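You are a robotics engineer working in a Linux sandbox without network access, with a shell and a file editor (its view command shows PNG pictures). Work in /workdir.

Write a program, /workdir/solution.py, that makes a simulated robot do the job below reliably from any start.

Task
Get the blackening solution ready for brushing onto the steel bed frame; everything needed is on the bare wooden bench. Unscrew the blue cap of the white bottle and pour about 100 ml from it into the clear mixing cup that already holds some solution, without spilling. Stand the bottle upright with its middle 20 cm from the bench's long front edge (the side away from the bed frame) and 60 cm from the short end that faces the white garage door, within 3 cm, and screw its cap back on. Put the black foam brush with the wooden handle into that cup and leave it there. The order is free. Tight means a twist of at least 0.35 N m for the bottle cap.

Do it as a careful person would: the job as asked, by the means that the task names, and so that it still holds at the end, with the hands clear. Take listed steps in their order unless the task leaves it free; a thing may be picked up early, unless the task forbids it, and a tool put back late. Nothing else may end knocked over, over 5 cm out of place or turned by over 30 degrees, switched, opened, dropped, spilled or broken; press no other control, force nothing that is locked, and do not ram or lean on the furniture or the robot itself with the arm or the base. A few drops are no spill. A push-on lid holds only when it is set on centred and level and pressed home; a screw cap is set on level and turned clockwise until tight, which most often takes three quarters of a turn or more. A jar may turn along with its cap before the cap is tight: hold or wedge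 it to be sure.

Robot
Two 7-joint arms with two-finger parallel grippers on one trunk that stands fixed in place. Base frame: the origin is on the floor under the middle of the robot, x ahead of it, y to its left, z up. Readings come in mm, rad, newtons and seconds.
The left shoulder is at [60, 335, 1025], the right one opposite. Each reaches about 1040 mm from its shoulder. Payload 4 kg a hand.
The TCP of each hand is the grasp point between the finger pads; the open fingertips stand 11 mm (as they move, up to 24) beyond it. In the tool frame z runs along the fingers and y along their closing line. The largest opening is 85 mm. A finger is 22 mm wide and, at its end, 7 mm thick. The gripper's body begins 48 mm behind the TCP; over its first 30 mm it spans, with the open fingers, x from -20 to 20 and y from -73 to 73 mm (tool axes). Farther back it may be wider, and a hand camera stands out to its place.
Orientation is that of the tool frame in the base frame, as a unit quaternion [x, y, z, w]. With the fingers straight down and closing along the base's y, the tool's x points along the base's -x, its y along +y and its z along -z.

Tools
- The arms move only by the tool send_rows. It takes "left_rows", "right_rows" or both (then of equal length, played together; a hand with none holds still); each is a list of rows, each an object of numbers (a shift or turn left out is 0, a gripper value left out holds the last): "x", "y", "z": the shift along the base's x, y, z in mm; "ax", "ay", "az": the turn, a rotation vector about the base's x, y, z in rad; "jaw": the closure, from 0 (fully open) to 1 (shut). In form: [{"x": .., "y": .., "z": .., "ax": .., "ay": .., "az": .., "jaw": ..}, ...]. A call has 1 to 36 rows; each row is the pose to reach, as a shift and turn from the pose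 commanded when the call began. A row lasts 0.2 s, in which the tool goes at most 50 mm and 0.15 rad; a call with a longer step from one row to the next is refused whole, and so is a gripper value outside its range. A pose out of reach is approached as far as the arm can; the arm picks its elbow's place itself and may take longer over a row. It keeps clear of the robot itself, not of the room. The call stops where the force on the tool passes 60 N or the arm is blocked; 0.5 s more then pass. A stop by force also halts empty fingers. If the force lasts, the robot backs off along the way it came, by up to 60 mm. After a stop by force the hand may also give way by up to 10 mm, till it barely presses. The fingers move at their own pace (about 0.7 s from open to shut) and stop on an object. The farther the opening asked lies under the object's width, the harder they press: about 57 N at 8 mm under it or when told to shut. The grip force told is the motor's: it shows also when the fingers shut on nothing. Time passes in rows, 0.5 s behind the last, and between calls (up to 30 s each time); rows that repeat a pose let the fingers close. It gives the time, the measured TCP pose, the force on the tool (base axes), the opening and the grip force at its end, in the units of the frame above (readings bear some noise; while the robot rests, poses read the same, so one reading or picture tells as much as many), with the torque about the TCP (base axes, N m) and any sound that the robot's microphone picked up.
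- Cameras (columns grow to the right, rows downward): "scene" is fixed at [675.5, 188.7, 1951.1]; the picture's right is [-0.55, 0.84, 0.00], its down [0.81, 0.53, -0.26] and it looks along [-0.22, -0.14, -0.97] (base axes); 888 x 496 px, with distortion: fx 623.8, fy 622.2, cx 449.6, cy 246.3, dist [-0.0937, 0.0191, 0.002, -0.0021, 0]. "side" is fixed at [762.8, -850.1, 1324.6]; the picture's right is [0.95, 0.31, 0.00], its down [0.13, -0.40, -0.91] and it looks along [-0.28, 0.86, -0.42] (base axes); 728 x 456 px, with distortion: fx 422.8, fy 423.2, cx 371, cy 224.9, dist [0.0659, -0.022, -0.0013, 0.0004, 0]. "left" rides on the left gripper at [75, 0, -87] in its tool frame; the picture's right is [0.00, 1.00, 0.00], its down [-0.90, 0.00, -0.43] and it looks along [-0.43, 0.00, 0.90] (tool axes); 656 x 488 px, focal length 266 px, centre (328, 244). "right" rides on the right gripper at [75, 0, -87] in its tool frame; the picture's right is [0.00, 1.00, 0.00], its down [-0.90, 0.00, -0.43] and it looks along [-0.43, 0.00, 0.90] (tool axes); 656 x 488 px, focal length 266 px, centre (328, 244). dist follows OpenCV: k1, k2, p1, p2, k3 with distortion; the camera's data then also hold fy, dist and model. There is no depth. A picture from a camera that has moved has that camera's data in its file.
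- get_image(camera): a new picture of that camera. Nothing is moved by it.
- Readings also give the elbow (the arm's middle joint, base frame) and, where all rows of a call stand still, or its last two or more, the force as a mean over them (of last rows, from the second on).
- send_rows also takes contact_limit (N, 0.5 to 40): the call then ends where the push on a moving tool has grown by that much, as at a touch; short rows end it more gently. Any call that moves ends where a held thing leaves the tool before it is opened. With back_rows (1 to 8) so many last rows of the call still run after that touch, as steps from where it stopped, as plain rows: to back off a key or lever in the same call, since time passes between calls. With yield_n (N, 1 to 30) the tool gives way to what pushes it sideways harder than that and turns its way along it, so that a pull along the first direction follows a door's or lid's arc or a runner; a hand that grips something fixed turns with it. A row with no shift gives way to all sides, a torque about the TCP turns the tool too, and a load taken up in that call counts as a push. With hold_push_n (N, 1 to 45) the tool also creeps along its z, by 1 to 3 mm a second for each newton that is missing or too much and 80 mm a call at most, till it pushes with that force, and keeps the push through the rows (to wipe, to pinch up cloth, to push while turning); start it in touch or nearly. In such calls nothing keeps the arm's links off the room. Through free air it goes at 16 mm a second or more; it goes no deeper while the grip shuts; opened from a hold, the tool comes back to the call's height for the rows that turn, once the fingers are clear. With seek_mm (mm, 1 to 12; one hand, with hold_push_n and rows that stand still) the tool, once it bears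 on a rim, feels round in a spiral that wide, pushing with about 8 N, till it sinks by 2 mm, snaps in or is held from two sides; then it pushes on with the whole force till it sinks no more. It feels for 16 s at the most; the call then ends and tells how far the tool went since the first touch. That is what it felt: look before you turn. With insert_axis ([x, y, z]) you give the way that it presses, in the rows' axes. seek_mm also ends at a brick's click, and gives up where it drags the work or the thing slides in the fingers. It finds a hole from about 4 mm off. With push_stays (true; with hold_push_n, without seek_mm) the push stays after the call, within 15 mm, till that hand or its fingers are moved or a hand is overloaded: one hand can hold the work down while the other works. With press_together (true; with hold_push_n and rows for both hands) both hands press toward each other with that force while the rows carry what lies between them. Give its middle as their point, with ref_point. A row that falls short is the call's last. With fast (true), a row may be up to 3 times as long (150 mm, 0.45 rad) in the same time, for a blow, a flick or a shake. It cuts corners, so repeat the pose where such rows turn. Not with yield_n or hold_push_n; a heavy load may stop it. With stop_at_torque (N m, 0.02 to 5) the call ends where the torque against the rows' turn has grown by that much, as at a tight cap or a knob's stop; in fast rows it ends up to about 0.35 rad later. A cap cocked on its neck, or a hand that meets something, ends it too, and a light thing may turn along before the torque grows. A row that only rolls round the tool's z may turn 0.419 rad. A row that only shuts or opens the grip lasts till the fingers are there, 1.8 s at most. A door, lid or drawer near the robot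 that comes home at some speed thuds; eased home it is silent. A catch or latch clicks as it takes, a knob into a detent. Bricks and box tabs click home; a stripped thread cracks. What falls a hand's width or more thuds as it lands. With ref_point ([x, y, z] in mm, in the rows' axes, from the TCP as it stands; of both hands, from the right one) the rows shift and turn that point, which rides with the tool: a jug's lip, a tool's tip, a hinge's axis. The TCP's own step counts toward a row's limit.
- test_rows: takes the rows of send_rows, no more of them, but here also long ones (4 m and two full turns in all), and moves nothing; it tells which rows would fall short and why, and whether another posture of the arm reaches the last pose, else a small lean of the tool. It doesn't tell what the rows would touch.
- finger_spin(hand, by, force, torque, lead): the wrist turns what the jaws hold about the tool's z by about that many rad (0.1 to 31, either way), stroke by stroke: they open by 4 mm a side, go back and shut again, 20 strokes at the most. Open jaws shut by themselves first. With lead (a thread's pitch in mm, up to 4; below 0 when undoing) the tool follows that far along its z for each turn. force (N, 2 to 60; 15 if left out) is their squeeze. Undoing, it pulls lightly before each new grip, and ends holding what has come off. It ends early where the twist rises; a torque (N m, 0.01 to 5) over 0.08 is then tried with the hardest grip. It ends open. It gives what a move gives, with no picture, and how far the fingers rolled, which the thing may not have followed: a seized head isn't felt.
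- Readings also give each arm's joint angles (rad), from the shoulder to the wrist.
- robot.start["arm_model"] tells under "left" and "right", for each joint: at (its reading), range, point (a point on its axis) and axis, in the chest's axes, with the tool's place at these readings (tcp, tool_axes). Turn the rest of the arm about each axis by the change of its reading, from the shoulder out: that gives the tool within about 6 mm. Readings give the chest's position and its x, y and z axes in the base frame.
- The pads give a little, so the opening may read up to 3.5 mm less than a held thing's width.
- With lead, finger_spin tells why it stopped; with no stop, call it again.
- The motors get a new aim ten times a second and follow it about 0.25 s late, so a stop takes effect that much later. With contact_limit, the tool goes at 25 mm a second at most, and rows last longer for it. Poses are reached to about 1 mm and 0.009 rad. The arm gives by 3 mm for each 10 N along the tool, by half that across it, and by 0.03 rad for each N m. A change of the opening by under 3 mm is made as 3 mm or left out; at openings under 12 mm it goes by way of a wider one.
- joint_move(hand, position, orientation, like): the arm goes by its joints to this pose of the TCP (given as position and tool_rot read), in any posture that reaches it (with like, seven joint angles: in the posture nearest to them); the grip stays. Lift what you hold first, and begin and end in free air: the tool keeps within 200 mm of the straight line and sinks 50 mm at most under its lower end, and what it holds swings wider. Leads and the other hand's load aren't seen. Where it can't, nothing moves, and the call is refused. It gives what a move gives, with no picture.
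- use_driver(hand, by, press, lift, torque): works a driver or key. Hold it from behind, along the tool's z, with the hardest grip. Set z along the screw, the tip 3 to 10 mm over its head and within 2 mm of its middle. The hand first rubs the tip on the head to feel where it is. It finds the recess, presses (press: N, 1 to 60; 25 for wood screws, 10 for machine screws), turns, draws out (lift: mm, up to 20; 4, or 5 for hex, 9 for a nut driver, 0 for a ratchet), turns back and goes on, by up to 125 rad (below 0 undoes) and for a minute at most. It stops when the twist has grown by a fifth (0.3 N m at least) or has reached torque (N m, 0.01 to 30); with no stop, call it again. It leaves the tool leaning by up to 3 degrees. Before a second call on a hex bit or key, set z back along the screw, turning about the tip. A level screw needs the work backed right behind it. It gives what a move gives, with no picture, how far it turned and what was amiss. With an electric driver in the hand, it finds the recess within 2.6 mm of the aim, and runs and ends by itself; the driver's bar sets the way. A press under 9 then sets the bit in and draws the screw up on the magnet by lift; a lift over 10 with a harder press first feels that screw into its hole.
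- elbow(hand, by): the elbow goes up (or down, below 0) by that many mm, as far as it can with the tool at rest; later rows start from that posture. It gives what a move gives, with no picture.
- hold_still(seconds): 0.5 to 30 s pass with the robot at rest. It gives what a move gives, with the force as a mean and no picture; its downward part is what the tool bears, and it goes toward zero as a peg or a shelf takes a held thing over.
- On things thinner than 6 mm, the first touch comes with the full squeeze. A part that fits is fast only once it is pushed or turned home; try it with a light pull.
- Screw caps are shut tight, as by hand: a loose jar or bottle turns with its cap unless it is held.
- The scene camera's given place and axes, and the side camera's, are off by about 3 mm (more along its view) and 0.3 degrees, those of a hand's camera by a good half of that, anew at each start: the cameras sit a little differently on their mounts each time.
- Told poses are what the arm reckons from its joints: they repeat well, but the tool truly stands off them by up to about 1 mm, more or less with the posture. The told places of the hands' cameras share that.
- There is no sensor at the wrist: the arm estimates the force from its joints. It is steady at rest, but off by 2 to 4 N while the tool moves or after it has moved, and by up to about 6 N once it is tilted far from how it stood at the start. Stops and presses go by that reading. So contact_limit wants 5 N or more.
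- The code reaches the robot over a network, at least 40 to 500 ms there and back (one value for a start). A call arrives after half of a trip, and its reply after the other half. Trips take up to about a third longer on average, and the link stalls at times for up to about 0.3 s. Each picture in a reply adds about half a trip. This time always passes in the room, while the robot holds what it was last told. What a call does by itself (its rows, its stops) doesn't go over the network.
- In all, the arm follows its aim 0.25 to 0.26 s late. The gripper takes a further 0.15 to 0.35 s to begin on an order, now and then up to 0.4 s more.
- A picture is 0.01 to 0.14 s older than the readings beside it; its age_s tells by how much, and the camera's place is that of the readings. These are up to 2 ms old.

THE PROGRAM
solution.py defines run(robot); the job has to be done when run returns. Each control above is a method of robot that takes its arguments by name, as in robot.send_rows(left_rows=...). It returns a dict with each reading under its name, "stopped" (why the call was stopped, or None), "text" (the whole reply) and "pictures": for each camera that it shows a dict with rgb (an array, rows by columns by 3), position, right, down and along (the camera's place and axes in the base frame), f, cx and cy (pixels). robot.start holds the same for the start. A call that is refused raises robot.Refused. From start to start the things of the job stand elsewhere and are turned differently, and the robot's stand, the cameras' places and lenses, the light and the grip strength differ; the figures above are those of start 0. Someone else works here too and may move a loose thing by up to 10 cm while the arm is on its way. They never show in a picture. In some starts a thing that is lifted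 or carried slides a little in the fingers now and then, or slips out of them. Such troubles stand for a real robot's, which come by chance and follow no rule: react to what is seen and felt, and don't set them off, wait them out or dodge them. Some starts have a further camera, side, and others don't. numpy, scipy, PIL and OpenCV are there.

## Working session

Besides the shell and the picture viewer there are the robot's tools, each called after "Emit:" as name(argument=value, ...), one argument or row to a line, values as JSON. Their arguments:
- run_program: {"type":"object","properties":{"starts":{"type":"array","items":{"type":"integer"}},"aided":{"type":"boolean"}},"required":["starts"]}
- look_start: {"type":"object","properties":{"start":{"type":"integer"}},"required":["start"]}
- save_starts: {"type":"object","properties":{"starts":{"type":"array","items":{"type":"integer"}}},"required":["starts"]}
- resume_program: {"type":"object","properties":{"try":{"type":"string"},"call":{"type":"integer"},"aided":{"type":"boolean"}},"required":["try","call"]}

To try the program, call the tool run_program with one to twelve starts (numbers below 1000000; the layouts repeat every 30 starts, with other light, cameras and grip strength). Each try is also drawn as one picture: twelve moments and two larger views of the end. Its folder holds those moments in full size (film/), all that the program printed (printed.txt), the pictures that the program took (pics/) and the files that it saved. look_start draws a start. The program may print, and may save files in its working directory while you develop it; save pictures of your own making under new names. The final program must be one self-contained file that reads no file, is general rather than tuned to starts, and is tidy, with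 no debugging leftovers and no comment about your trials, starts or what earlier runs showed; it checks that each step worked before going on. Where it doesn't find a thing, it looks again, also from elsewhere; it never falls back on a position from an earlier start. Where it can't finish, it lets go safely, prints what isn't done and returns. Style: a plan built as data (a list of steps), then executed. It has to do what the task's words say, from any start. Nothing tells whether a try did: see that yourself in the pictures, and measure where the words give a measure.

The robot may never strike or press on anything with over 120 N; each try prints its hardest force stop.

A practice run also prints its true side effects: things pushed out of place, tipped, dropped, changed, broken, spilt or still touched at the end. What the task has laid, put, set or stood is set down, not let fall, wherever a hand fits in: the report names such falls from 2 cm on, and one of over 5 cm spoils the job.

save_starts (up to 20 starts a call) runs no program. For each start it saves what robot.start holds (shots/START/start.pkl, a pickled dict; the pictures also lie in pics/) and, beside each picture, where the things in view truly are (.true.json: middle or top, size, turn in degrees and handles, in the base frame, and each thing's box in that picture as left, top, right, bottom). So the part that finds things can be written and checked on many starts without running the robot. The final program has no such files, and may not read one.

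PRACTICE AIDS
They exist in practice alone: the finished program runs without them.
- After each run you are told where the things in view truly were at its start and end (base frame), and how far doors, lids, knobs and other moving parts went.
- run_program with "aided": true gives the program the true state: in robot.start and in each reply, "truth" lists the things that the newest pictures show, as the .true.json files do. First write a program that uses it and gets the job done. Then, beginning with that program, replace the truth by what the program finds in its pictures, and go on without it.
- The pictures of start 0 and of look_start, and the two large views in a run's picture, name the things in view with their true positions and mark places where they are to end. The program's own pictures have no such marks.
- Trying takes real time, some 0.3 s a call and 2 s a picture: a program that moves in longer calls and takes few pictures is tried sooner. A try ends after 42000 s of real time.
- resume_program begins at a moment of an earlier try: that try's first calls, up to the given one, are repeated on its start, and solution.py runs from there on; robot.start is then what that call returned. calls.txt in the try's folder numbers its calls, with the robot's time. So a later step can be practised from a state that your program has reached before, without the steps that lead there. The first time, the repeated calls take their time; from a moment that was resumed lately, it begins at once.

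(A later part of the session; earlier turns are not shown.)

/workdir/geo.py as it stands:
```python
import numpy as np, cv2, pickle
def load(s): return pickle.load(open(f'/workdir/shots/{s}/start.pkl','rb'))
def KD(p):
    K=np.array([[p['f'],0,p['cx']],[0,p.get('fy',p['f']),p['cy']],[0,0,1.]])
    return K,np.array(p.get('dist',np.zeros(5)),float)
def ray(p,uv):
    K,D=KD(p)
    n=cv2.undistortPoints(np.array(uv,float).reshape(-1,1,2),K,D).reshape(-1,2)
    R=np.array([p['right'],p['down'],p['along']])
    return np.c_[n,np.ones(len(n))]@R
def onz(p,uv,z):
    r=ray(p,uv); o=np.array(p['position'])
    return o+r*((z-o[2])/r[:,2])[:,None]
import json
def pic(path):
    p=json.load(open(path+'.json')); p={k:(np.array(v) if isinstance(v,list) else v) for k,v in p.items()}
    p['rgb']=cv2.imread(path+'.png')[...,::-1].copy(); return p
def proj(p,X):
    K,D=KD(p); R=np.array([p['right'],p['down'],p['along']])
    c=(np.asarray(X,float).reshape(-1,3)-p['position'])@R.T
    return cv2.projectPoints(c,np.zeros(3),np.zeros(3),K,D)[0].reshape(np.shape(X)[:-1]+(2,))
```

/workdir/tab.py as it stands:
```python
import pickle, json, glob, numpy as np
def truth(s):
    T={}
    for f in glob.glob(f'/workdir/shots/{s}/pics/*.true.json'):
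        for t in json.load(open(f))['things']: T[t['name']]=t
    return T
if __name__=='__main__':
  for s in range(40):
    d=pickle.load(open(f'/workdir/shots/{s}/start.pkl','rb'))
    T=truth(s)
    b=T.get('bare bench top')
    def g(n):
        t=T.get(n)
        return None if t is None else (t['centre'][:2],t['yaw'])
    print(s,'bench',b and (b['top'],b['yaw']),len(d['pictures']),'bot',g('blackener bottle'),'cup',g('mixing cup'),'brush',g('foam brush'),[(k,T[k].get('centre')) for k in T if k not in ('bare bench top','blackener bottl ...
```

```bash
cd /workdir && cat runs/009_start12/notes.txt | cut -c1-260
```

```text
t 0 ===== find the bench and the things on it
bench [557.3  547.46] -0.00231882780124097
t 0 cup far [690.06 414.72] 0.70
t 0 bottle far [754.36  12.32] 0.75
t 0 brush far [ 682.38 -315.42    3.1 ] 0.89
t 0 ===== unscrew the cap
right travel [ 365.03 -544.91 1154.9 ] cost 0.30 0.0 0.0 1 [-0.61  0.14 -0.    1.36 -0.    1.64  2.39]
t 7 bottle far [754.42  12.39] 0.75
left travel [656.06  81.15 883.  ] cost 0.51 0.0 50.0 1 [ 0.21  0.82  0.    2.16  0.42 -1.2  -0.07]
t 19 bottle close [753.83   9.67] 0.67
t 21 bottle close [754.04   9.37] 0.58
held [ 0.76  0.54 -0.1   0.08] 0.65 True 85.1
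held [ 3.33 -0.61 -2.41  0.03] 0.72 True 68.3
t 25 cup far [689.95 414.74] 0.70
t 25 brush far [ 682.6  -315.34    3.1 ] 0.89
work cost here inf [754.59   9.13   1.02  -0.61]
work spot [ 630.59 -192.71   -0.     -0.61]
held [ 1.73  0.39 -3.75  0.02] 0.68 True 68.3
set down [ 631.49 -192.83    1.69   -0.62]
held [0.49 0.52 2.09 0.04] 0.63 True 85.1
held [ 3.89 -0.09  0.75  0.01] 0.67 True 68.3
cap seen at [  3.66  -2.91 154.11] 0.80
right travel [ 630.84 -193.32 1062.  ] cost 0.41 0.0 50.0 1 [ 0.23  0.74 -0.    0.55 -0.    1.85  0.53]
top [ 633.5  -194.47] 0.83 [ 630.84 -193.32]
top [ 637.49 -189.98] 0.83 [ 630.84 -193.32]
spin {'by': -14.0, 'torque': 1.5, 'lead': -3.0} [ 635.9 -191.7  989.5] 32.8 [-0.01  0.79 -0.59  0.96  0.41  1.49  2.56] fingers rolled: -11.694 | strokes: 4 | stopped: it has come off its thread and is still held
held [ 3.17 -0.1   0.9  -0.  ] 0.68 False 68.3
right travel [ 674.89 -492.82  875.  ] cost 0.51 50.0 50.0 1 [-0.26  0.89 -0.    0.86 -0.    1.39  2.39]
cap in hand [-3.4 -1.   4.8] 0.53 32.8
cap laid [ 675.2 -492.5  823.5]
top [ 675.41 -494.31] 0.81 [ 674.89 -492.82]
t 124 ===== pour 100 ml into the cup
right travel [ 365.03 -544.91 1154.9 ] cost 0.23 0.0 0.0 1 [-0.61  0.14 -0.    1.36 -0.    1.64  2.39]
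held [ 3.83 -0.12  0.88 -0.  ] 0.70 False 68.3
t 128 cup far [689.95 414.74] 0.70
t 128 brush far [ 682.6  -315.34    3.1 ] 0.89
t 128 cap far [ 673.87 -490.77] 0.84
pour plan cost 0.32 yaw -20 side 1 [   0.01    0.29    0.29    1.    -41.71 -113.16  264.36    0.49    0.52   -0.7 ]
held [-0.04 -0.38 -0.79 -0.  ] 0.63 False 66.9
right travel [671.6  295.31 952.05] cost 0.66 0.0 50.0 1 [ 0.79  0.96 -0.    0.77 -0.04  0.63  0.34]
held [ 0.23 -0.26 -0.88 -0.  ] 0.67 False 66.9
t 151 cup close [693.31 411.18] 0.64
held [-0.38 -0.48 -0.69 -0.  ] 0.64 False 66.9
t 156.5 tilt 55.9 holds 503 level 24.54 clear 0.61 cup 0.62 ml 120
t 156.5 tilt 55.9 holds 503 level 24.44 clear 0.61 cup 0.61 ml -0
t 159.3 tilt 63.9 holds 475 level 24.46 clear 0.61 cup 0.63 ml -0
t 160.7 tilt 68.7 holds 447 level 24.55 clear 0.61 cup 0.64 ml 0
t 162.2 tilt 71.9 holds 420 level 24.52 clear 0.61 cup 0.65 ml -0
t 163.4 tilt 74.6 holds 389 level 24.45 clear 0.61 cup 0.64 ml -0
t 164.6 tilt 76.3 holds 364 level 24.57 clear 0.61 cup 0.65 ml 0
t 165.8 tilt 78.1 holds 336 level 24.64 clear 0.61 cup 0.65 ml 1
t 167.0 tilt 79.6 holds 312 level 24.59 clear 0.61 cup 0.64 ml 0
t 168.3 tilt 81.6 holds 279 level 24.54 clear 0.61 cup 0.63 ml 0
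t 169.5 tilt 83.3 holds 250 level 24.57 clear 0.61 cup 0.64 ml 0
t 170.7 tilt 84.8 holds 225 level 24.67 clear 0.62 cup 0.65 ml 1
t 171.9 tilt 86.9 holds 191 level 25.88 clear 0.56 cup 0.64 ml 7
t 173.3 tilt 88.5 holds 165 level 26.47 clear 0.54 cup 0.68 ml 10
held [-0.39  0.2  -0.05 -0.01] 0.64 False 66.9
t 175.6 tilt 88.5 holds 165 level 29.37 clear 0.54 cup 0.68 ml 25
held [-0.04  0.71 -0.18 -0.01] 0.63 False 66.9
t 183.3 tilt 94.1 holds 82 level 44.15 clear 0.52 cup 0.74 ml 105
held [-0.02  0.15 -0.04 -0.01] 0.60 False 66.9
t 189.3 tilt 77.0 holds 353 level 43.02 clear 0.52 cup 0.67 ml 99
t 194.2 tilt 0.2 holds 531 level 43.27 clear 0.47 cup 0.65 ml 101
t 194 ===== screw the cap back on
held [-0.64 -0.75 -0.64 -0.01] 0.65 False 66.9
t 194 cup far [693.44 411.55] 0.72
t 194 brush far [ 685.75 -318.92    3.1 ] 0.89
t 194 cap far [ 677.21 -494.35] 0.84
work cost here inf [717.49 479.   147.82  -0.35]
right travel [ 365.03 -544.91 1154.9 ] cost 0.60 50.0 0.0 1 [-0.61  0.14 -0.    1.36 -0.    1.64  0.37]
work spot [ 630.59 -192.71   -0.     -0.35]
held [-2.76 -0.34 -3.46 -0.03] 0.76 False 66.9
set down [ 630.68 -193.22   -0.31   -0.35]
held [3.27 0.08 1.14 0.01] 0.64 False 85.1
held [ 8.56 -0.21 -0.68 -0.01] 0.66 False 66.9
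t 224 cap far [ 677.45 -494.35] 0.84
right travel [ 675.41 -494.31  909.  ] cost 0.24 0.0 0.0 1 [-0.26  0.9  -0.    0.89  0.    1.35 -0.54]
top [ 671.68 -490.09] 0.82 [ 675.41 -494.31]
top [ 675.82 -493.87] 0.81 [ 675.41 -494.31]
cap in hand [ 6.28 -0.74 -5.5 ] 0.42 32.5
right travel [ 630.65 -193.16 1062.  ] cost 0.57 0.0 50.0 1 [ 0.24  0.74 -0.    0.55 -0.    1.85  2.59]
cap in hand [-5.76  0.5  13.34] 0.64 32.5
top [ 642.71 -192.98] 0.77 [ 630.65 -193.16]
cap in hand [-6.06  0.26 14.06] 0.61 32.5
top [ 642.67 -193.29] 0.64 [ 642.71 -192.98]
seek [ 627.8 -188.5 1000.4] [-1.9  0.3 10.3] None ol's z of: [6.109, -0.698] | the right tool went since the first touch: [0.1, 0.0, -0.1] | chest position: [-0.1, 0.2, 1024.9] | chest axes: [[1.0, 0.0, 0.0002], [0.0, 1.0, -0.0001], [-0.0002, 0.0001, 1.0]]
cap in hand [-5.82 -0.08 13.82] 0.66 32.5
held [-3.81 -1.58 12.88 -0.06] 0.55 True 66.9
spin {'by': 14.0, 'torque': 0.55, 'lead': 3.0} [ 638.5 -192.1  976. ] 42.3 [ 0.19  0.74 -0.09  0.99  0.06  1.41  2.47] fingers rolled: 0.017 | strokes: 2 | stopped: the twist at the wrist rose to the torque asked for
cap seen at [  8.35   0.71 156.79] 0.19
TROUBLE the cap has not gone home
t 290 ===== screw the cap back on
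held [ 8.76  0.19 -0.75  0.  ] 0.68 False 66.9
t 290 cup far [693.21 411.21] 0.71
t 290 brush far [ 685.7  -318.93    3.1 ] 0.90
work cost here 0.09 [ 631.02 -193.11    0.6    -0.35]
t 290 cap far [ 560.28 -214.46] 0.72
right travel [ 560.28 -214.46  909.  ] cost 0.58 50.0 180.0 1 [ 0.23  0.49 -0.    1.07  0.    1.58 -0.54]
top [ 579.06 -208.68] 0.13 [ 560.28 -214.46]
TROUBLE what the hand came for is not under it
t 308 ===== screw the cap back on
held [14.22 -0.29 -0.85  0.16] 0.57 False 66.9
t 308 cup far [693.21 411.21] 0.71
t 308 brush far [ 685.9  -319.12    3.1 ] 0.89
t 308 cap far [ 576.48 -219.86] 0.26
work cost here inf [ 632.06 -194.59   -0.02   -0.35]
right travel [ 365.03 -544.91 1154.9 ] cost 0.46 180.0 0.0 1 [-0.61  0.14 -0.    1.36  0.    1.64 -0.54]
right short [ 559.6 -214.5 1088.5] [ 563.9 -212.9 1095.9] [ 0.23  0.49  0.01  1.07 -0.    1.58 -0.54] ht_grasp_force: 0.1
right_joint angles: [0.227, 0.494, 0.005, 1.068, -0.003, 1.583, -0.536]
right_elbow: [256.1, -289.9, 1394.9]
right joints allow a turn about the tool's z of: [2.793, -4.014]
chest position: [-0.0, 0.1, 1024.9]
chest axes: [[1.0, 0.0, 0.0001], [0.0, 1.0, 0.0], [-0.0001, 0.0, 1.0]]
TROUBLE the right hand did not get there (out of reach)
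t 313 ===== screw the cap back on
held [12.49 -0.03 -0.14  0.04] 0.65 False 66.9
t 313 cup far [693.21 411.21] 0.71
t 313 brush far [ 685.63 -318.98    3.1 ] 0.90
t 313 cap far [ 572.72 -211.11] 0.69
work cost here inf [ 631.06 -193.95    0.91   -0.35]
right travel [ 365.03 -544.91 1154.9 ] cost 0.24 0.0 0.0 1 [-0.61  0.14 -0.    1.36  0.    1.64 -0.54]
work spot [610.93 -42.67  -0.    -1.13]
held [14.22  0.05 -0.83  0.1 ] 0.66 False 66.9
set down [610.86 -42.48  -1.01  -1.13]
held [11.76 -0.1  -1.46  0.02] 0.61 False 85.1
held [ 6.15  0.04 -2.44  0.01] 0.66 False 67.5
t 334 cap far [ 614.62 -323.76] 0.14
t 334 cap far [641.42 405.54] 0.26
t 334 cap far [ 615.94 -323.22] 0.14
t 334 cap far [641.37 406.17] 0.27
t 334 cap far [ 609.27 -297.71] 0.15
t 334 cap far [707.35 468.55] 0.24
right travel [ 500.03 -329.91 1134.9 ] cost 0.15 0.0 0.0 1 [ 0.    0.17 -0.    1.4  -0.    1.4   0.  ]
t 339 cap close [ 639.63 -303.36] 0.13
t 339 cap far [620.1  -41.04] 0.32
right travel [ 365.03 -544.91 1154.9 ] cost 0.15 0.0 0.0 1 [-0.61  0.14 -0.    1.36  0.    1.64 -0.01]
right travel [ 500.03  -32.99 1134.9 ] cost 0.33 0.0 0.0 1 [ 0.66  0.43 -0.    1.04  0.11  1.53 -0.65]
t 346 cap close [ 636.77 -319.65] 0.13
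t 346 cap far [648.82 -68.46] 0.33
right travel [ 365.03 -544.91 1154.9 ] cost 0.33 0.0 0.0 1 [-0.61  0.14 -0.    1.36  0.    1.64 -0.64]
TROUBLE the cap is nowhere to be seen
t 350 ===== screw the cap back on
held [ 5.7   0.19 -2.68  0.  ] 0.66 False 67.2
t 350 cup far [693.15 411.16] 0.71
t 350 brush far [ 686.  -318.8    3.1] 0.89
t 350 cap far [ 614.62 -323.7 ] 0.15
work cost here 1.29 [615.83 -53.42   0.5   -1.13]
work spot [610.93 -42.67  -0.    -1.13]
held [ 6.62  0.15 -2.81  0.  ] 0.69 False 67.2
set down [611.37 -42.97   0.13  -1.13]
held [ 2.64  0.05 -1.56  0.02] 0.63 False 85.1
held [ 8.21  0.29 -2.3   0.02] 0.67 False 67.2
t 365 cap far [ 615.52 -324.  ] 0.14
t 365 cap far [641.37 406.17] 0.26
t 365 cap far [ 614.62 -323.46] 0.14
t 365 cap far [641.66 405.08] 0.26
t 365 cap far [ 611.03 -295.76] 0.15
t 365 cap far [709.78 468.07] 0.26
right travel [ 500.03 -329.91 1134.9 ] cost 0.16 0.0 0.0 1 [ 0.    0.17 -0.    1.4  -0.    1.4   0.  ]
t 370 cap close [ 640.41 -303.12] 0.13
t 370 cap far [616.63 -30.1 ] 0.36
right travel [ 365.03 -544.91 1154.9 ] cost 0.15 0.0 0.0 1 [-0.61  0.14 -0.    1.36  0.    1.64 -0.01]
right travel [ 500.03  -32.99 1134.9 ] cost 0.33 0.0 0.0 1 [ 0.66  0.43 -0.    1.04  0.11  1.53 -0.65]
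t 377 cap close [ 637.82 -320.08] 0.13
t 377 cap far [598.41  12.4 ] 0.39
right travel [ 365.03 -544.91 1154.9 ] cost 0.33 0.0 0.0 1 [-0.61  0.14 -0.    1.36  0.    1.64 -0.64]
TROUBLE the cap is nowhere to be seen
t 382 ===== screw the cap back on
held [ 8.58  0.25 -2.31  0.02] 0.68 False 67.2
t 382 cup far [693.21 411.21] 0.71
t 382 brush far [ 685.7  -318.93    3.1 ] 0.89
t 382 cap far [ 614.74 -323.46] 0.14
work cost here 1.27 [611.27 -42.49   0.1   -1.14]
work spot [610.93 -42.67  -0.    -1.13]
held [ 8.72  0.59 -2.53  0.02] 0.68 False 66.9
set down [611.77 -43.03   0.31  -1.13]
held [ 1.43 -0.88 -1.21  0.01] 0.63 False 85.1
held [ 7.36  0.37 -2.38  0.01] 0.66 False 66.9
t 398 cap far [ 614.62 -323.46] 0.15
t 398 cap far [641.42 405.54] 0.28
t 398 cap far [ 614.62 -323.46] 0.15
t 398 cap far [641.37 407.1 ] 0.27
t 398 cap far [ 609.29 -296.73] 0.15
t 398 cap far [709.66 468.87] 0.25
right travel [ 500.03 -329.91 1134.9 ] cost 0.16 0.0 0.0 1 [ 0.    0.17 -0.    1.4  -0.    1.4   0.  ]
t 403 cap close [ 639.31 -303.29] 0.13
t 403 cap far [616.5  -30.24] 0.34
right travel [ 365.03 -544.91 1154.9 ] cost 0.15 0.0 0.0 1 [-0.61  0.14 -0.    1.36  0.    1.64 -0.01]
right travel [ 500.03  -32.99 1134.9 ] cost 0.33 0.0 0.0 1 [ 0.66  0.43 -0.    1.04  0.11  1.53 -0.65]
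t 410 cap close [ 636.52 -319.84] 0.13
t 410 cap far [597.63  12.89] 0.38
right travel [ 365.03 -544.91 1154.9 ] cost 0.33 0.0 0.0 1 [-0.61  0.14 -0.    1.36  0.    1.64 -0.64]
TROUBLE the cap is nowhere to be seen
t 415 ===== screw the cap back on
held [ 7.96  0.09 -2.53  0.01] 0.66 False 66.9
t 415 cup far [693.21 411.21] 0.71
t 415 brush far [ 685.75 -318.92    3.1 ] 0.89
t 415 cap far [ 616.48 -324.12] 0.15
work cost here 1.26 [611.95 -42.5    0.28  -1.13]
work spot [610.93 -42.67  -0.    -1.13]
held [ 8.4  -0.18 -2.42  0.01] 0.67 False 66.9
set down [611.4  -42.92   0.27  -1.14]
held [ 4.69  0.54 -2.28  0.02] 0.64 False 85.1
held [ 9.62  0.32 -3.28  0.01] 0.67 False 66.9
t 430 cap far [ 614.08 -322.8 ] 0.14
t 430 cap far [641.66 405.08] 0.27
t 430 cap far [ 613.83 -323.22] 0.15
t 430 cap far [641.37 406.17] 0.26
t 430 cap far [ 608.88 -297.56] 0.15
t 430 cap far [709.36 468.25] 0.26
right travel [ 500.03 -329.91 1134.9 ] cost 0.16 0.0 0.0 1 [ 0.    0.17 -0.    1.4  -0.    1.4   0.  ]
t 436 cap close [ 640.08 -302.59] 0.13
t 436 cap far [615.6  -31.52] 0.33
right travel [ 365.03 -544.91 1154.9 ] cost 0.15 0.0 0.0 1 [-0.61  0.14 -0.    1.36  0.    1.64 -0.01]
right travel [ 500.03  -32.99 1134.9 ] cost 0.33 0.0 0.0 1 [ 0.66  0.43 -0.    1.04  0.11  1.53 -0.65]
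t 443 cap close [ 637.22 -320.05] 0.14
t 443 cap far [598.09  12.94] 0.39
right travel [ 365.03 -544.91 1154.9 ] cost 0.33 0.0 0.0 1 [-0.61  0.14 -0.    1.36  0.    1.64 -0.68]
TROUBLE the cap is nowhere to be seen
t 448 ===== screw the cap back on
held [ 9.79  0.62 -3.24  0.02] 0.65 False 66.9
t 448 cup far [693.15 411.16] 0.71
t 448 brush far [ 686.  -318.8    3.1] 0.89
t 448 cap far [ 615.76 -324.36] 0.14
work cost here 1.26 [611.85 -43.04   0.93  -1.13]
work spot [610.93 -42.67  -0.    -1.13]
held [ 9.75  0.47 -3.29  0.02] 0.67 False 66.9
set down [610.98 -42.67   1.09  -1.14]
held [ 3.28 -0.45  1.01  0.01] 0.66 False 85.1
held [ 9.51 -0.41 -0.1   0.02] 0.67 False 67.2
t 465 cap far [ 614.98 -322.68] 0.14
t 465 cap far [641.37 406.17] 0.27
t 465 cap far [ 614.08 -322.56] 0.15
t 465 cap far [713.64 459.08] 0.27
t 465 cap far [ 610.32 -295.7 ] 0.15
t 465 cap far [709.91 468.98] 0.25
right travel [ 500.03 -329.91 1134.9 ] cost 0.16 0.0 0.0 1 [ 0.    0.17 -0.    1.4  -0.    1.4   0.  ]
t 471 cap close [ 640.11 -302.67] 0.13
t 471 cap far [618.61 -33.32] 0.34
right travel [ 365.03 -544.91 1154.9 ] cost 0.15 0.0 0.0 1 [-0.61  0.14 -0.    1.36  0.    1.64 -0.01]
right travel [ 500.03  -32.99 1134.9 ] cost 0.33 0.0 0.0 1 [ 0.66  0.43 -0.    1.04  0.11  1.53 -0.65]
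t 478 cap close [ 637.25 -320.06] 0.14
t 478 cap far [597.78  11.94] 0.40
right travel [ 365.03 -544.91 1154.9 ] cost 0.33 0.0 0.0 1 [-0.61  0.14 -0.    1.36  0.    1.64 -0.64]
TROUBLE the cap is nowhere to be seen
held [ 9.91 -0.43 -0.31  0.01] 0.71 False 67.2
set down [635.37 -52.3   -0.52  -1.13]
t 494 bottle close [639.2  -59.09] 0.57
left travel [ 365.17  545.09 1154.9 ] cost 0.77 110.0 0.0 1 [-0.61  0.14  0.    1.36  0.    1.64 -0.19]
t 506 ===== stand the bottle in its place
t 506 bottle far [641.58 -60.72] 0.74
left travel [575.37  51.63 883.  ] cost 0.82 0.0 180.0 1 [ 0.05  0.48  0.    2.09  1.2  -1.08 -0.54]
t 518 bottle close [640.2  -60.14] 0.55
t 520 bottle close [639.56 -59.84] 0.58
held [-3.83 -0.72 -1.29  0.02] 0.60 False 85.1
held [ 0.39 -0.06 -2.69  0.01] 0.68 False 68.0
t 525 cup far [692.97 411.21] 0.71
t 525 brush far [ 685.7  -318.93    3.1 ] 0.89
t 525 cap far [ 614.37 -323.7 ] 0.15
held [ 0.89 -0.49 -2.75  0.01] 0.78 False 68.0
set down [755.97 -53.76   1.04  -1.05]
t 539 bottle close [755.74 -52.22] 0.56
left travel [ 365.17  545.09 1154.9 ] cost 0.85 180.0 0.0 1 [-0.61  0.14  0.    1.36  0.    1.64 -0.36]
t 550 ===== put the brush into the cup
t 550 cup far [693.21 411.21] 0.71
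t 550 brush far [ 685.7  -318.93    3.1 ] 0.89
brush direct 0.25 right [-70.01   0.    20.19] [-0.22  0.   -0.97] [-0.97 -0.    0.22]
right travel [ 729.85 -317.48  925.62] cost 0.26 0.0 0.0 1 [ 0.03  0.79 -0.    1.08  0.02  1.05 -0.08]
brush near [ 679.02 -313.86    3.09] 0.83
handle [-0.42  0.05  0.31] [ 680.66 -313.5     3.07] 0.43862956544499515
brush width 10.1 [ 748.5 -317.8  829. ]
dip right 0.1775306369410254 3.9793506945470716 0.0
right travel [ 679.8   396.18 1110.51] cost 1.27 180.0 50.0 2 [ 0.88  1.07 -0.    0.94 -0.06 -0.67  0.06]
right stopped: stopped in row 6 (right hand): the held thing left the tool; the commanded pose is now the measured one [ 748.4 -317.8 1018.9] [-0.3  0.9  2.2]
right short [ 748.4 -317.8 1018.9] [ 749.1 -317.6 1049.7] [ 0.02  0.81 -0.    0.74  0.02  1.36 -0.08] t_elbow: [365.0, -328.2, 1315.0]
right joints allow a turn about the tool's z of: [3.142, -3.316]
chest position: [0.1, 0.1, 1024.9]
chest axes: [[1.0, 0.0, 0.0], [0.0, 1.0, 0.0], [0.0, 0.0, 1.0]]
stopped in row 6 (right hand): the held thing left the tool; the commanded pose is now the measured one
TROUBLE the right hand did not get there (stopped in row 6 (right hand): the held thing left the tool; the commanded pose is now the measured one)
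t 570 ===== put the brush into the cup
t 570 cup far [692.97 411.21] 0.71
t 570 brush far [ 735.64 -333.43    3.08] 0.90
brush direct 0.25 right [-70.01   0.    20.19] [-0.22  0.   -0.97] [-0.97 -0.    0.22]
right travel [ 783.06 -336.35  925.62] cost 0.05 0.0 0.0 1 [-0.    0.95 -0.    0.76  0.01  1.21 -0.06]
brush near [ 730.12 -328.55    3.06] 0.80
handle [-0.02 -0.33 -0.39] [ 728.52 -328.88    3.08] 0.4084047875208741
brush width 10.1 [ 799.5 -334.1  828.2]
dip right 0.1775306369410254 3.9793506945470716 0.0
right travel [ 679.8   396.18 1110.51] cost 1.62 110.0 180.0 2 [ 0.88  0.95 -0.    0.77 -0.1  -0.38  0.1 ]
joint_move refused [ 0.7   0.81 -0.15  0.71  0.06  0.46 -0.  ] [ 0.88  0.95 -0.    0.77 -0.1  -0.38  0.1 ]
t 595 bottle far [758.19 -53.59] 0.79
t 595 cup far [692.92 410.93] 0.77
t 595 cap far [ 575.28 -126.26] 0.10
bare at cup 0.00
t 600 bottle far [758.19 -53.59] 0.79
t 600 cup far [692.57 411.04] 0.77
t 600 cap far [ 575.52 -126.24] 0.10
bare at cup 0.00
dipped False [0.3  0.62 0.39] 10.1
right travel [ 365.03 -544.91 1154.9 ] cost 0.84 110.0 0.0 1 [-0.61  0.14 -0.    1.36  0.    1.64 -0.01]
t 619 bottle far [758.19 -53.59] 0.79
t 619 cup far [693.93 411.55] 0.67
t 619 cap far [ 575.52 -126.8 ] 0.10
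dipped score 0.24
t 619 brush far [ 902.72 -555.94    1.97] 0.40
t 619 ===== see that the bottle has stayed in its place
t 619 bottle far [758.19 -53.59] 0.79
t 619 END poured 99
```

View /workdir/runs/009_start12/film.png

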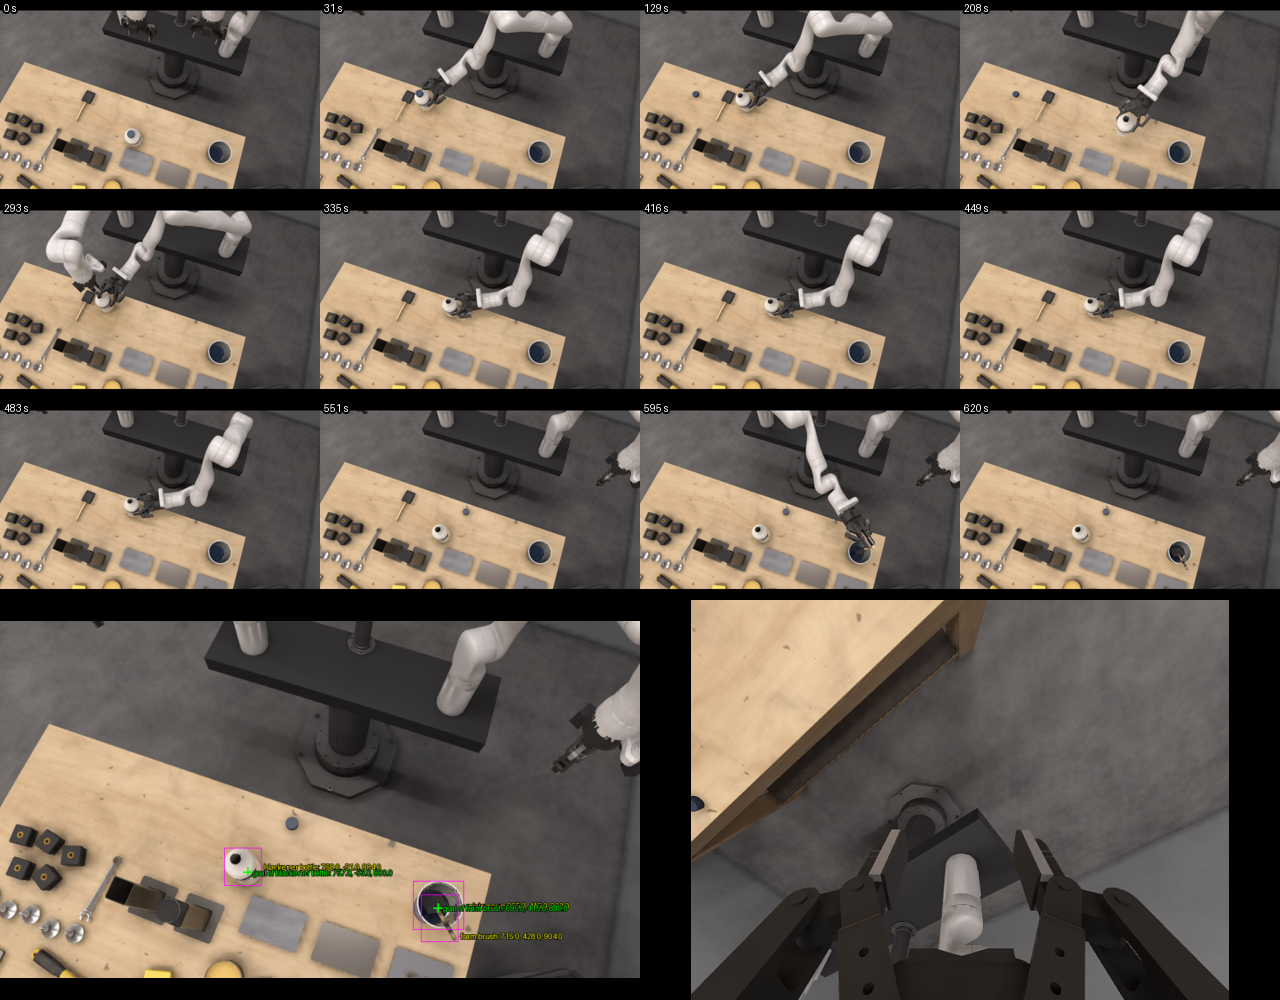

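```bash
cd /workdir && ls runs/009_start12/pics | grep -v json | tr '\n' ' ' | cut -c1-3000; grep -n "" runs/009_start12/calls.txt | sed -n 100,165p | cut -c1-150
```

```text
000_left.png 000_right.png 000_scene.png 000_side.png 001_scene.png 002_left.png 003_right.png 006_scene.png 012_left.png 014_left.png 016_left.png 019_left.png 020_scene.png 024_left.png 030_left.png 032_left.png 033_left.png 039_right.png 042_right.png 048_left.png 053_right.png 059_right.png 061_left.png 062_scene.png 067_left.png 073_left.png 074_right.png 077_left.png 078_right.png 079_right.png 081_right.png 083_right.png 085_right.png 087_right.png 089_right.png 092_right.png 094_right.png 096_right.png 098_right.png 100_right.png 102_right.png 104_right.png 107_left.png 108_right.png 111_left.png 112_right.png 116_left.png 117_right.png 119_right.png 120_left.png 121_scene.png 129_left.png 135_left.png 137_left.png 138_scene.png 141_right.png 143_right.png 148_right.png 152_right.png 154_right.png 158_left.png 161_right.png 162_left.png 169_left.png 170_left.png 171_right.png 172_scene.png 173_left.png 174_scene.png 175_scene.png 180_right.png 181_left.png 182_right.png 183_scene.png 184_left.png 185_scene.png 187_left.png 188_right.png 189_scene.png 190_left.png 191_scene.png 195_left.png 200_left.png 204_left.png 205_scene.png 206_scene.png 207_side.png 209_right.png 212_right.png 214_left.png 215_right.png 216_scene.png 217_left.png 218_scene.png 221_left.png 226_left.png 228_left.png 229_scene.png 230_scene.png 231_side.png 233_right.png 236_right.png 238_left.png 239_right.png 240_scene.png 241_left.png 242_scene.png 245_left.png 250_left.png 252_left.png 253_scene.png 254_scene.png 255_side.png 257_right.png 260_right.png 262_left.png 263_right.png 264_scene.png 265_left.png 266_scene.png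 269_left.png 274_left.png 276_left.png 277_scene.png 278_scene.png 279_side.png 281_right.png 284_right.png 286_left.png 287_right.png 288_scene.png 289_left.png 290_scene.png 293_left.png 298_left.png 300_left.png 301_scene.png 302_scene.png 303_side.png 305_right.png 308_right.png 310_left.png 311_right.png 312_scene.png 315_left.png 320_left.png 324_scene.png 328_left.png 330_left.png 332_left.png 334_left.png 335_scene.png 338_left.png 343_left.png 347_scene.png 348_scene.png 351_right.png 354_right.png 358_left.png 359_right.png 360_scene.png 362_scene.png 363_scene.png 366_right.png 369_right.png 378_scene.png 379_right.png 381_scene.png 385_right.png 389_scene.png 390_scene.png 
100:100 194.2 s send_rows
101:101 194.2 s get_image
102:102 194.5 s get_image
103:103 195.4 s get_image
104:104 197.2 s send_rows
105:105 200.0 s joint_move
106:106 202.7 s joint_move
107:107 203.9 s send_rows
108:108 207.8 s send_rows
109:109 211.6 s send_rows
110:110 211.7 s get_image
111:111 215.2 s send_rows
112:112 217.8 s send_rows
113:113 219.4 s send_rows
114:114 220.4 s send_rows
115:115 220.5 s get_image
116:116 223.8 s send_rows
117:117 223.9 s get_image
118:118 224.9 s get_image
119:119 226.3 s send_rows
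120:120 229.8 s joint_move
121:121 229.9 s get_image
122:122 233.4 s send_rows
123:123 233.5 s get_image
124:124 235.3 s send_rows
125:125 237.5 s send_rows
126:126 239.3 s send_rows
127:127 239.4 s get_image
128:128 241.6 s send_rows
129:129 245.1 s joint_move
130:130 246.4 s send_rows
131:131 246.5 s get_image
132:132 247.7 s send_rows
133:133 247.8 s get_image
134:134 249.0 s send_rows
135:135 250.6 s send_rows
136:136 250.7 s get_image
137:137 269.0 s send_rows
138:138 269.1 s get_image
139:139 269.4 s get_image
140:140 272.3 s send_rows
141:141 273.7 s send_rows
142:142 286.8 s finger_spin
143:143 288.4 s send_rows
144:144 290.4 s send_rows
145:145 290.5 s get_image
146:146 290.9 s get_image
147:147 291.1 s get_image
148:148 291.3 s get_image
149:149 291.6 s get_image
150:150 292.6 s get_image
151:151 293.3 s get_image
152:152 295.1 s send_rows
153:153 296.4 s send_rows
154:154 305.9 s joint_move
155:155 307.9 s send_rows
156:156 308.0 s get_image
157:157 308.2 s get_image
158:158 308.4 s get_image
159:159 308.6 s get_image
160:160 309.0 s get_image
161:161 309.9 s get_image
162:162 312.6 s send_rows
163:163 312.7 s get_image
164:164 312.9 s get_image
165:165 313.1 s get_image
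```

```bash
cd /workdir && for s in 13 14 15 16 17 19 20 21 22 23; do echo "== $s"; grep -E "cap in hand|^top|seek|^spin|cap seen|cap laid" runs/009_start$s/notes.txt | cut -c1-110; done
```

```text
== 13
cap seen at [  1.85  -1.26 155.09] 0.88
top [ 601.75 -150.07] 0.84 [ 599.04 -149.75]
top [ 600.36 -151.25] 0.86 [ 599.04 -149.75]
spin {'by': -14.0, 'torque': 1.5, 'lead': -3.0} [ 601.8 -150.3  989.8] 32.9 [ 0.04  0.74 -0.61  1.06  0.4   1.
cap in hand [-1.02 -1.6   3.94] 0.70 32.9
cap laid [ 623.6 -559.7  824.7]
top [ 622.1  -558.67] 0.84 [ 623.73 -559.84]
top [ 622.4  -561.11] 0.83 [ 622.1  -558.67]
top [ 622.4  -558.87] 0.83 [ 622.1  -558.67]
cap in hand [ 0.4  -1.52  3.12] 0.55 32.9
cap in hand [ 1.  -0.9  3.1] 0.56 32.9
top [ 602.02 -124.35] 0.77 [ 599.3  -119.81]
cap in hand [ 0.44 -0.32  3.74] 0.60 32.9
top [ 601.29 -124.76] 0.74 [ 602.02 -124.35]
seek [ 603. -124.  985.] [ 1.2  1.1 -1.4] stopped in row 3 (right hand): it sank and bears again, or is held f
cap in hand [ 0.5  -0.48  3.5 ] 0.57 32.9
spin {'by': 14.0, 'torque': 0.55, 'lead': 3.0} [ 603.2 -123.6  980.9] 48.7 [ 0.39  0.72  0.06  1.02 -0.03  1.4
cap seen at [  1.91  -3.92 154.56] 0.81
== 14
cap seen at [ -0.04  -3.17 155.09] 0.86
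top [ 641.11 -107.54] 0.82 [ 641.89 -110.55]
top [ 638.41 -109.28] 0.85 [ 641.89 -110.55]
spin {'by': -14.0, 'torque': 1.5, 'lead': -3.0} [ 641.8 -109.2  989.3] 32.8 [ 0.17  0.87 -0.57  0.79  0.43  1.
cap in hand [ 1.3  -0.92  3.02] 0.76 32.8
cap laid [ 626.4 -598.8  823.7]
top [ 624.21 -595.38] 0.83 [ 626.22 -598.31]
top [ 625.04 -599.08] 0.83 [ 624.21 -595.38]
top [ 623.82 -595.83] 0.83 [ 624.21 -595.38]
cap in hand [ 0.46 -0.68  3.72] 0.63 32.4
cap in hand [0.9 0.9 3.2] 0.58 32.4
top [ 602.11 -145.35] 0.77 [ 602.68 -148.52]
cap in hand [1.3  0.7  4.18] 0.55 32.4
top [ 602.86 -145.95] 0.76 [ 602.11 -145.35]
seek [ 603.5 -147.5  984.6] [ 0.1 -0.6  0.5] stopped in row 3 (right hand): it sank and bears again, or is hel
cap in hand [1.26 0.48 3.74] 0.61 32.4
spin {'by': 14.0, 'torque': 0.55, 'lead': 3.0} [ 603.6 -148.4  980.9] 48.2 [ 0.35  0.68  0.07  1.08 -0.04  1.3
cap seen at [  3.6  -10.26 152.02] 0.75
== 15
cap seen at [  3.02   2.41 155.55] 0.79
top [ 634.63 -207.71] 0.82 [ 630.   -207.23]
top [ 631.19 -206.96] 0.87 [ 630.   -207.23]
spin {'by': -14.0, 'torque': 1.5, 'lead': -3.0} [ 630.7 -207.7  989.8] 32.9 [-0.05  0.77 -0.6   1.01  0.41  1.
cap in hand [-1.24  2.68  2.02] 0.65 32.9
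cap laid [ 661.1 -586.8  824.7]
top [ 663.04 -585.66] 0.84 [ 660.47 -587.23]
top [ 661.79 -589.68] 0.85 [ 663.04 -585.66]
top [ 662.72 -585.62] 0.84 [ 663.04 -585.66]
cap in hand [0.92 2.36 1.5 ] 0.57 32.9
cap in hand [-0.6   1.52  6.6 ] 0.76 32.9
top [ 633.98 -208.77] 0.83 [ 631.1  -206.24]
cap in hand [-1.04  1.58  6.64] 0.75 32.9
top [ 634.04 -208.71] 0.83 [ 633.98 -208.77]
seek [ 633.  -209.4  984.8] [ 1.5 -1.4  0.1] stopped in row 3 (right hand): it sank and bears again, or is hel
cap in hand [-0.9   1.92  2.98] 0.64 32.4
spin {'by': 14.0, 'torque': 0.55, 'lead': 3.0} [ 632.8 -209.   981.4] 48.8 [ 0.24  0.72  0.07  1.   -0.05  1.4
cap seen at [  2.13  -3.1  155.95] 0.81
== 16
cap seen at [  1.73  -1.12 155.65] 0.77
top [ 600.06 -134.54] 0.82 [ 593.53 -133.47]
top [ 597.17 -134.77] 0.81 [ 593.53 -133.47]
spin {'by': -14.0, 'torque': 1.5, 'lead': -3.0} [ 598.  -135.2  988.7] 32.9 [ 0.07  0.75 -0.61  1.06  0.41  1.
cap in hand [-1.98  2.6   7.56] 0.81 32.9
cap laid [ 607.9 -633.4  824.3]
top [ 609.66 -631.03] 0.80 [ 608.23 -633.67]
top [ 607.95 -633.89] 0.80 [ 609.66 -631.03]
top [ 609.27 -630.94] 0.80 [ 609.66 -631.03]
cap in hand [-2.1   2.82  8.28] 0.71 32.9
cap in hand [-3.04  1.58  7.96] 0.69 32.9
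top [ 599.58 -137.91] 0.79 [ 594.31 -134.17]
cap in hand [-3.9  1.7  9.3] 0.65 32.9
top [ 599.35 -138.2 ] 0.80 [ 599.58 -137.91]
seek [ 600.  -136.8  984.2] [ 2.9 -1.4  0.6] stopped in row 3 (right hand): it sank and bears again, or is hel
cap in hand [-3.18  2.    7.4 ] 0.69 32.4
spin {'by': 14.0, 'torque': 0.55, 'lead': 3.0} [ 599.1 -138.   980.3] 48.5 [ 0.37  0.68  0.06  1.08 -0.03  1.3
cap seen at [  2.74  -4.27 155.18] 0.75
== 17
cap seen at [  0.82  -1.4  155.51] 0.82
top [ 601.63 -193.94] 0.80 [ 600.75 -194.38]
top [ 596.75 -195.81] 0.80 [ 600.75 -194.38]
spin {'by': -14.0, 'torque': 1.5, 'lead': -3.0} [ 600.4 -195.2  989.1] 32.5 [-0.05  0.7  -0.6   1.13  0.38  1.
cap in hand [ 0.6  -0.68  4.22] 0.77 32.5
cap laid [ 623.7 -595.1  824.3]
top [ 619.14 -588.87] 0.79 [ 623.99 -594.95]
top [ 618.79 -593.94] 0.79 [ 619.14 -588.87]
top [ 618.11 -588.58] 0.79 [ 619.14 -588.87]
cap in hand [-2.28 -0.18  8.96] 0.63 32.9
cap in hand [-1.64  0.78  8.42] 0.61 32.5
top [ 601.01 -136.08] 0.83 [ 601.53 -135.27]
cap in hand [-1.46  0.6   8.46] 0.65 32.5
top [ 600.92 -136.21] 0.78 [ 601.01 -136.08]
seek [ 602.5 -136.6  984.3] [ 0.1 -1.1  0.3] stopped in row 3 (right hand): it sank and bears again, or is hel
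cap in hand [-1.44  0.74  8.22] 0.64 32.5
spin {'by': 14.0, 'torque': 0.55, 'lead': 3.0} [ 604.2 -137.3  981. ] 48.6 [ 0.36  0.7   0.06  1.05 -0.04  1.4
cap seen at [ -0.13   0.17 157.39] 0.82
== 19
cap seen at [  0.78   0.86 155.74] 0.85
top [ 679.96 -246.79] 0.84 [ 680.57 -246.31]
top [ 681.43 -244.16] 0.84 [ 680.57 -246.31]
spin {'by': -14.0, 'torque': 1.5, 'lead': -3.0} [ 679.6 -248.3  989.3] 32.4 [-0.05  0.89 -0.55  0.76  0.41  1.
cap in hand [-2.08 -0.18  4.3 ] 0.74 32.4
cap laid [ 578.5 -644.6  824.2]
top [ 579.1  -643.51] 0.83 [ 578.69 -644.28]
top [ 576.66 -642.09] 0.84 [ 579.1  -643.51]
top [ 579.04 -642.72] 0.83 [ 579.1  -643.51]
cap in hand [-2.7   1.    6.22] 0.67 32.8
cap in hand [-3.8  2.   6.3] 0.58 32.8
top [ 556.08 -184.02] 0.87 [ 549.88 -179.58]
cap in hand [-2.48  2.92  6.18] 0.61 32.8
top [ 555.74 -183.88] 0.86 [ 556.08 -184.02]
seek [ 552.8 -185.9  985.6] [ 0.7 -0.9  1.2] stopped in row 3 (right hand): it sank and bears again, or is hel
cap in hand [-3.76  2.46  6.1 ] 0.61 32.8
spin {'by': 14.0, 'torque': 0.55, 'lead': 3.0} [ 554.7 -186.6  981.9] 48.4 [ 0.34  0.54  0.09  1.34 -0.04  1.2
cap seen at [  5.36  -5.23 156.12] 0.80
== 20
cap seen at [  1.33   0.46 160.51] 0.83
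top [582.91 -50.14] 0.82 [577.22 -50.17]
top [583.82 -47.3 ] 0.83 [577.22 -50.17]
spin {'by': -14.0, 'torque': 1.5, 'lead': -3.0} [584.7 -50.2 988.5] 32.8 [ 0.24  0.81 -0.62  0.94  0.44  1.5  
cap in hand [-2.8  0.  -0.5] 0.44 32.8
cap laid [ 623.3 -378.5  824. ]
top [ 622.31 -377.49] 0.80 [ 622.75 -379.25]
top [ 620.15 -376.48] 0.82 [ 622.31 -377.49]
top [ 622.48 -377.12] 0.81 [ 622.31 -377.49]
cap in hand [-2.82  0.18  5.04] 0.51 32.5
cap in hand [-3.56  1.3   1.78] 0.44 32.5
top [582.52 -55.11] 0.78 [579.18 -48.96]
cap in hand [-3.42  1.1   1.32] 0.47 32.5
top [582.01 -55.46] 0.77 [582.52 -55.11]
seek [579.9 -56.3 977.6] [0.3 1.7 8.5] None the tool's z of: [6.283, -0.524] | the right tool went since the f
cap in hand [-3.34  1.1  -1.88] 0.50 32.0
spin {'by': 14.0, 'torque': 0.55, 'lead': 3.0} [580.3 -57.  975.2] 48.5 [ 0.5   0.72  0.03  1.02 -0.01  1.4   
cap seen at [ -0.18  -0.46 161.22] 0.87
== 21
cap seen at [  0.7   -0.72 156.05] 0.81
top [ 588.24 -110.2 ] 0.80 [ 583.92 -108.92]
top [ 586.49 -108.78] 0.82 [ 583.92 -108.92]
spin {'by': -14.0, 'torque': 1.5, 'lead': -3.0} [ 585.5 -110.7  988.8] 32.9 [ 0.12  0.74 -0.61  1.08  0.4   1.
cap in hand [-4.02  2.    5.34] 0.54 32.9
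cap laid [ 628.9 -479.6  824.7]
top [ 631.03 -479.62] 0.80 [ 628.38 -479.18]
top [ 629.38 -481.04] 0.80 [ 631.03 -479.62]
top [ 630.83 -479.45] 0.80 [ 631.03 -479.62]
cap in hand [-2.56  1.6   5.54] 0.41 32.9
cap in hand [-3.18  1.6   6.66] 0.57 32.9
top [ 609.85 -141.84] 0.85 [ 604.57 -139.19]
cap in hand [-3.3   1.4   6.38] 0.57 32.9
top [ 609.76 -142.15] 0.85 [ 609.85 -141.84]
seek [ 607.6 -141.1  985. ] [-0.4 -2.1  2.7] stopped in row 3 (right hand): it sank and bears again, or is hel
cap in hand [-3.48  1.32  6.8 ] 0.56 32.9
spin {'by': 14.0, 'torque': 0.55, 'lead': 3.0} [ 607.4 -141.4  982.3] 48.4 [ 0.36  0.72  0.06  1.02 -0.04  1.4
cap seen at [ -0.21  -1.82 156.26] 0.81
== 22
cap seen at [  1.45  -3.86 153.51] 0.82
top [578.23 -95.55] 0.81 [578.06 -90.27]
top [577.74 -90.53] 0.78 [578.06 -90.27]
spin {'by': -14.0, 'torque': 1.5, 'lead': -3.0} [579.2 -91.8 988.9] 32.8 [ 0.14  0.75 -0.64  1.06  0.43  1.45 
cap in hand [-5.88 -0.6   6.36] 0.58 32.8
cap laid [ 622.2 -480.9  824.4]
top [ 623.31 -482.68] 0.79 [ 622.67 -480.82]
top [ 618.29 -481.57] 0.81 [ 623.31 -482.68]
top [ 624.09 -482.7 ] 0.80 [ 623.31 -482.68]
cap in hand [-5.06 -0.1   5.98] 0.51 32.8
cap in hand [-4.24  0.32  6.34] 0.64 32.8
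top [ 605.53 -153.45] 0.76 [ 598.91 -150.68]
cap in hand [-3.88  0.38  6.28] 0.66 32.8
top [ 606.58 -153.69] 0.72 [ 605.53 -153.45]
seek [ 602.8 -152.8  984.2] [0.7 0.7 4.1] stopped in row 3 (right hand): it sank and bears again, or is held f
cap in hand [-4.34  0.    6.44] 0.65 32.8
spin {'by': 14.0, 'torque': 0.55, 'lead': 3.0} [ 602.4 -153.6  979.1] 48.4 [ 0.34  0.68  0.07  1.08 -0.04  1.3
cap seen at [  4.14  -3.81 154.12] 0.83
== 23
cap seen at [  0.79  -1.4  154.73] 0.86
top [ 630.06 -221.25] 0.78 [ 631.34 -221.7 ]
top [ 630.57 -221.3 ] 0.79 [ 631.34 -221.7 ]
spin {'by': -14.0, 'torque': 1.5, 'lead': -3.0} [ 631.3 -221.8  990. ] 32.8 [-0.07  0.76 -0.59  1.01  0.39  1.
cap in hand [-1.12 -0.74  5.98] 0.50 32.8
cap laid [ 675.9 -511.4  824.4]
top [ 674.83 -509.69] 0.78 [ 676.07 -510.88]
top [ 674.83 -509.54] 0.79 [ 674.83 -509.69]
top [ 674.46 -509.57] 0.77 [ 674.83 -509.69]
cap in hand [-1.4  -0.22  7.1 ] 0.42 32.8
cap in hand [-2.8  0.3  8.2] 0.69 32.8
top [ 632.4  -222.19] 0.79 [ 631.31 -221.13]
cap in hand [-2.96  0.6   8.74] 0.68 32.8
top [ 632.63 -222.05] 0.80 [ 632.4  -222.19]
seek [ 632.5 -222.4  985.9] [0.  3.5 7.1] None l's z of: [6.283, -0.698] | the right tool went since the first
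cap in hand [-2.08  0.42  8.16] 0.66 32.8
spin {'by': 14.0, 'torque': 0.55, 'lead': 3.0} [ 631.6 -223.1  981.9] 48.4 [ 0.22  0.71  0.08  1.02 -0.04  1.4
cap seen at [  1.84  -1.7  154.43] 0.86
```

```bash
cd /workdir && cat dev/mont.py dev/lib.py && P=runs/009_start12/pics; python dev/mont.py 3 $P/143_right.png $P/148_right.png $P/152_right.png $P/158_left.png $P/162_left.png $P/161_right.png
```

```text
import sys, cv2, numpy as np
def mont(files,out,cols=3,size=(656,488)):
    ims=[]
    for f in files:
        im=cv2.imread(f); s=min(size[0]/im.shape[1],size[1]/im.shape[0])
        im=cv2.resize(im,None,fx=s,fy=s,interpolation=cv2.INTER_AREA)
        c=np.zeros((size[1],size[0],3),np.uint8); c[:im.shape[0],:im.shape[1]]=im[:size[1],:size[0]]
        cv2.putText(c,f.split('/')[-1][:-4],(5,18),0,0.6,(0,255,255),2); ims.append(c)
    while len(ims)%cols: ims.append(np.zeros_like(ims[0]))
    cv2.imwrite(out,np.vstack([np.hstack(ims[i:i+cols]) for i in range(0,len(ims),cols)]))
if __name__=='__main__': mont(sys.argv[2:],'/workdir/pics/z.png',int(sys.argv[1]))
import sys, glob, json, pickle, time; sys.path.insert(0,'/workdir')
_src=''.join(open(f).read() for f in sorted(glob.glob('/workdir/src/*.py')))
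open('/tmp/all.py','w').write(_src)
exec(compile(_src,'/tmp/all.py','exec'))
from geo import load, pic
from tab import truth
np.set_printoptions(precision=2,suppress=True,linewidth=170)
```

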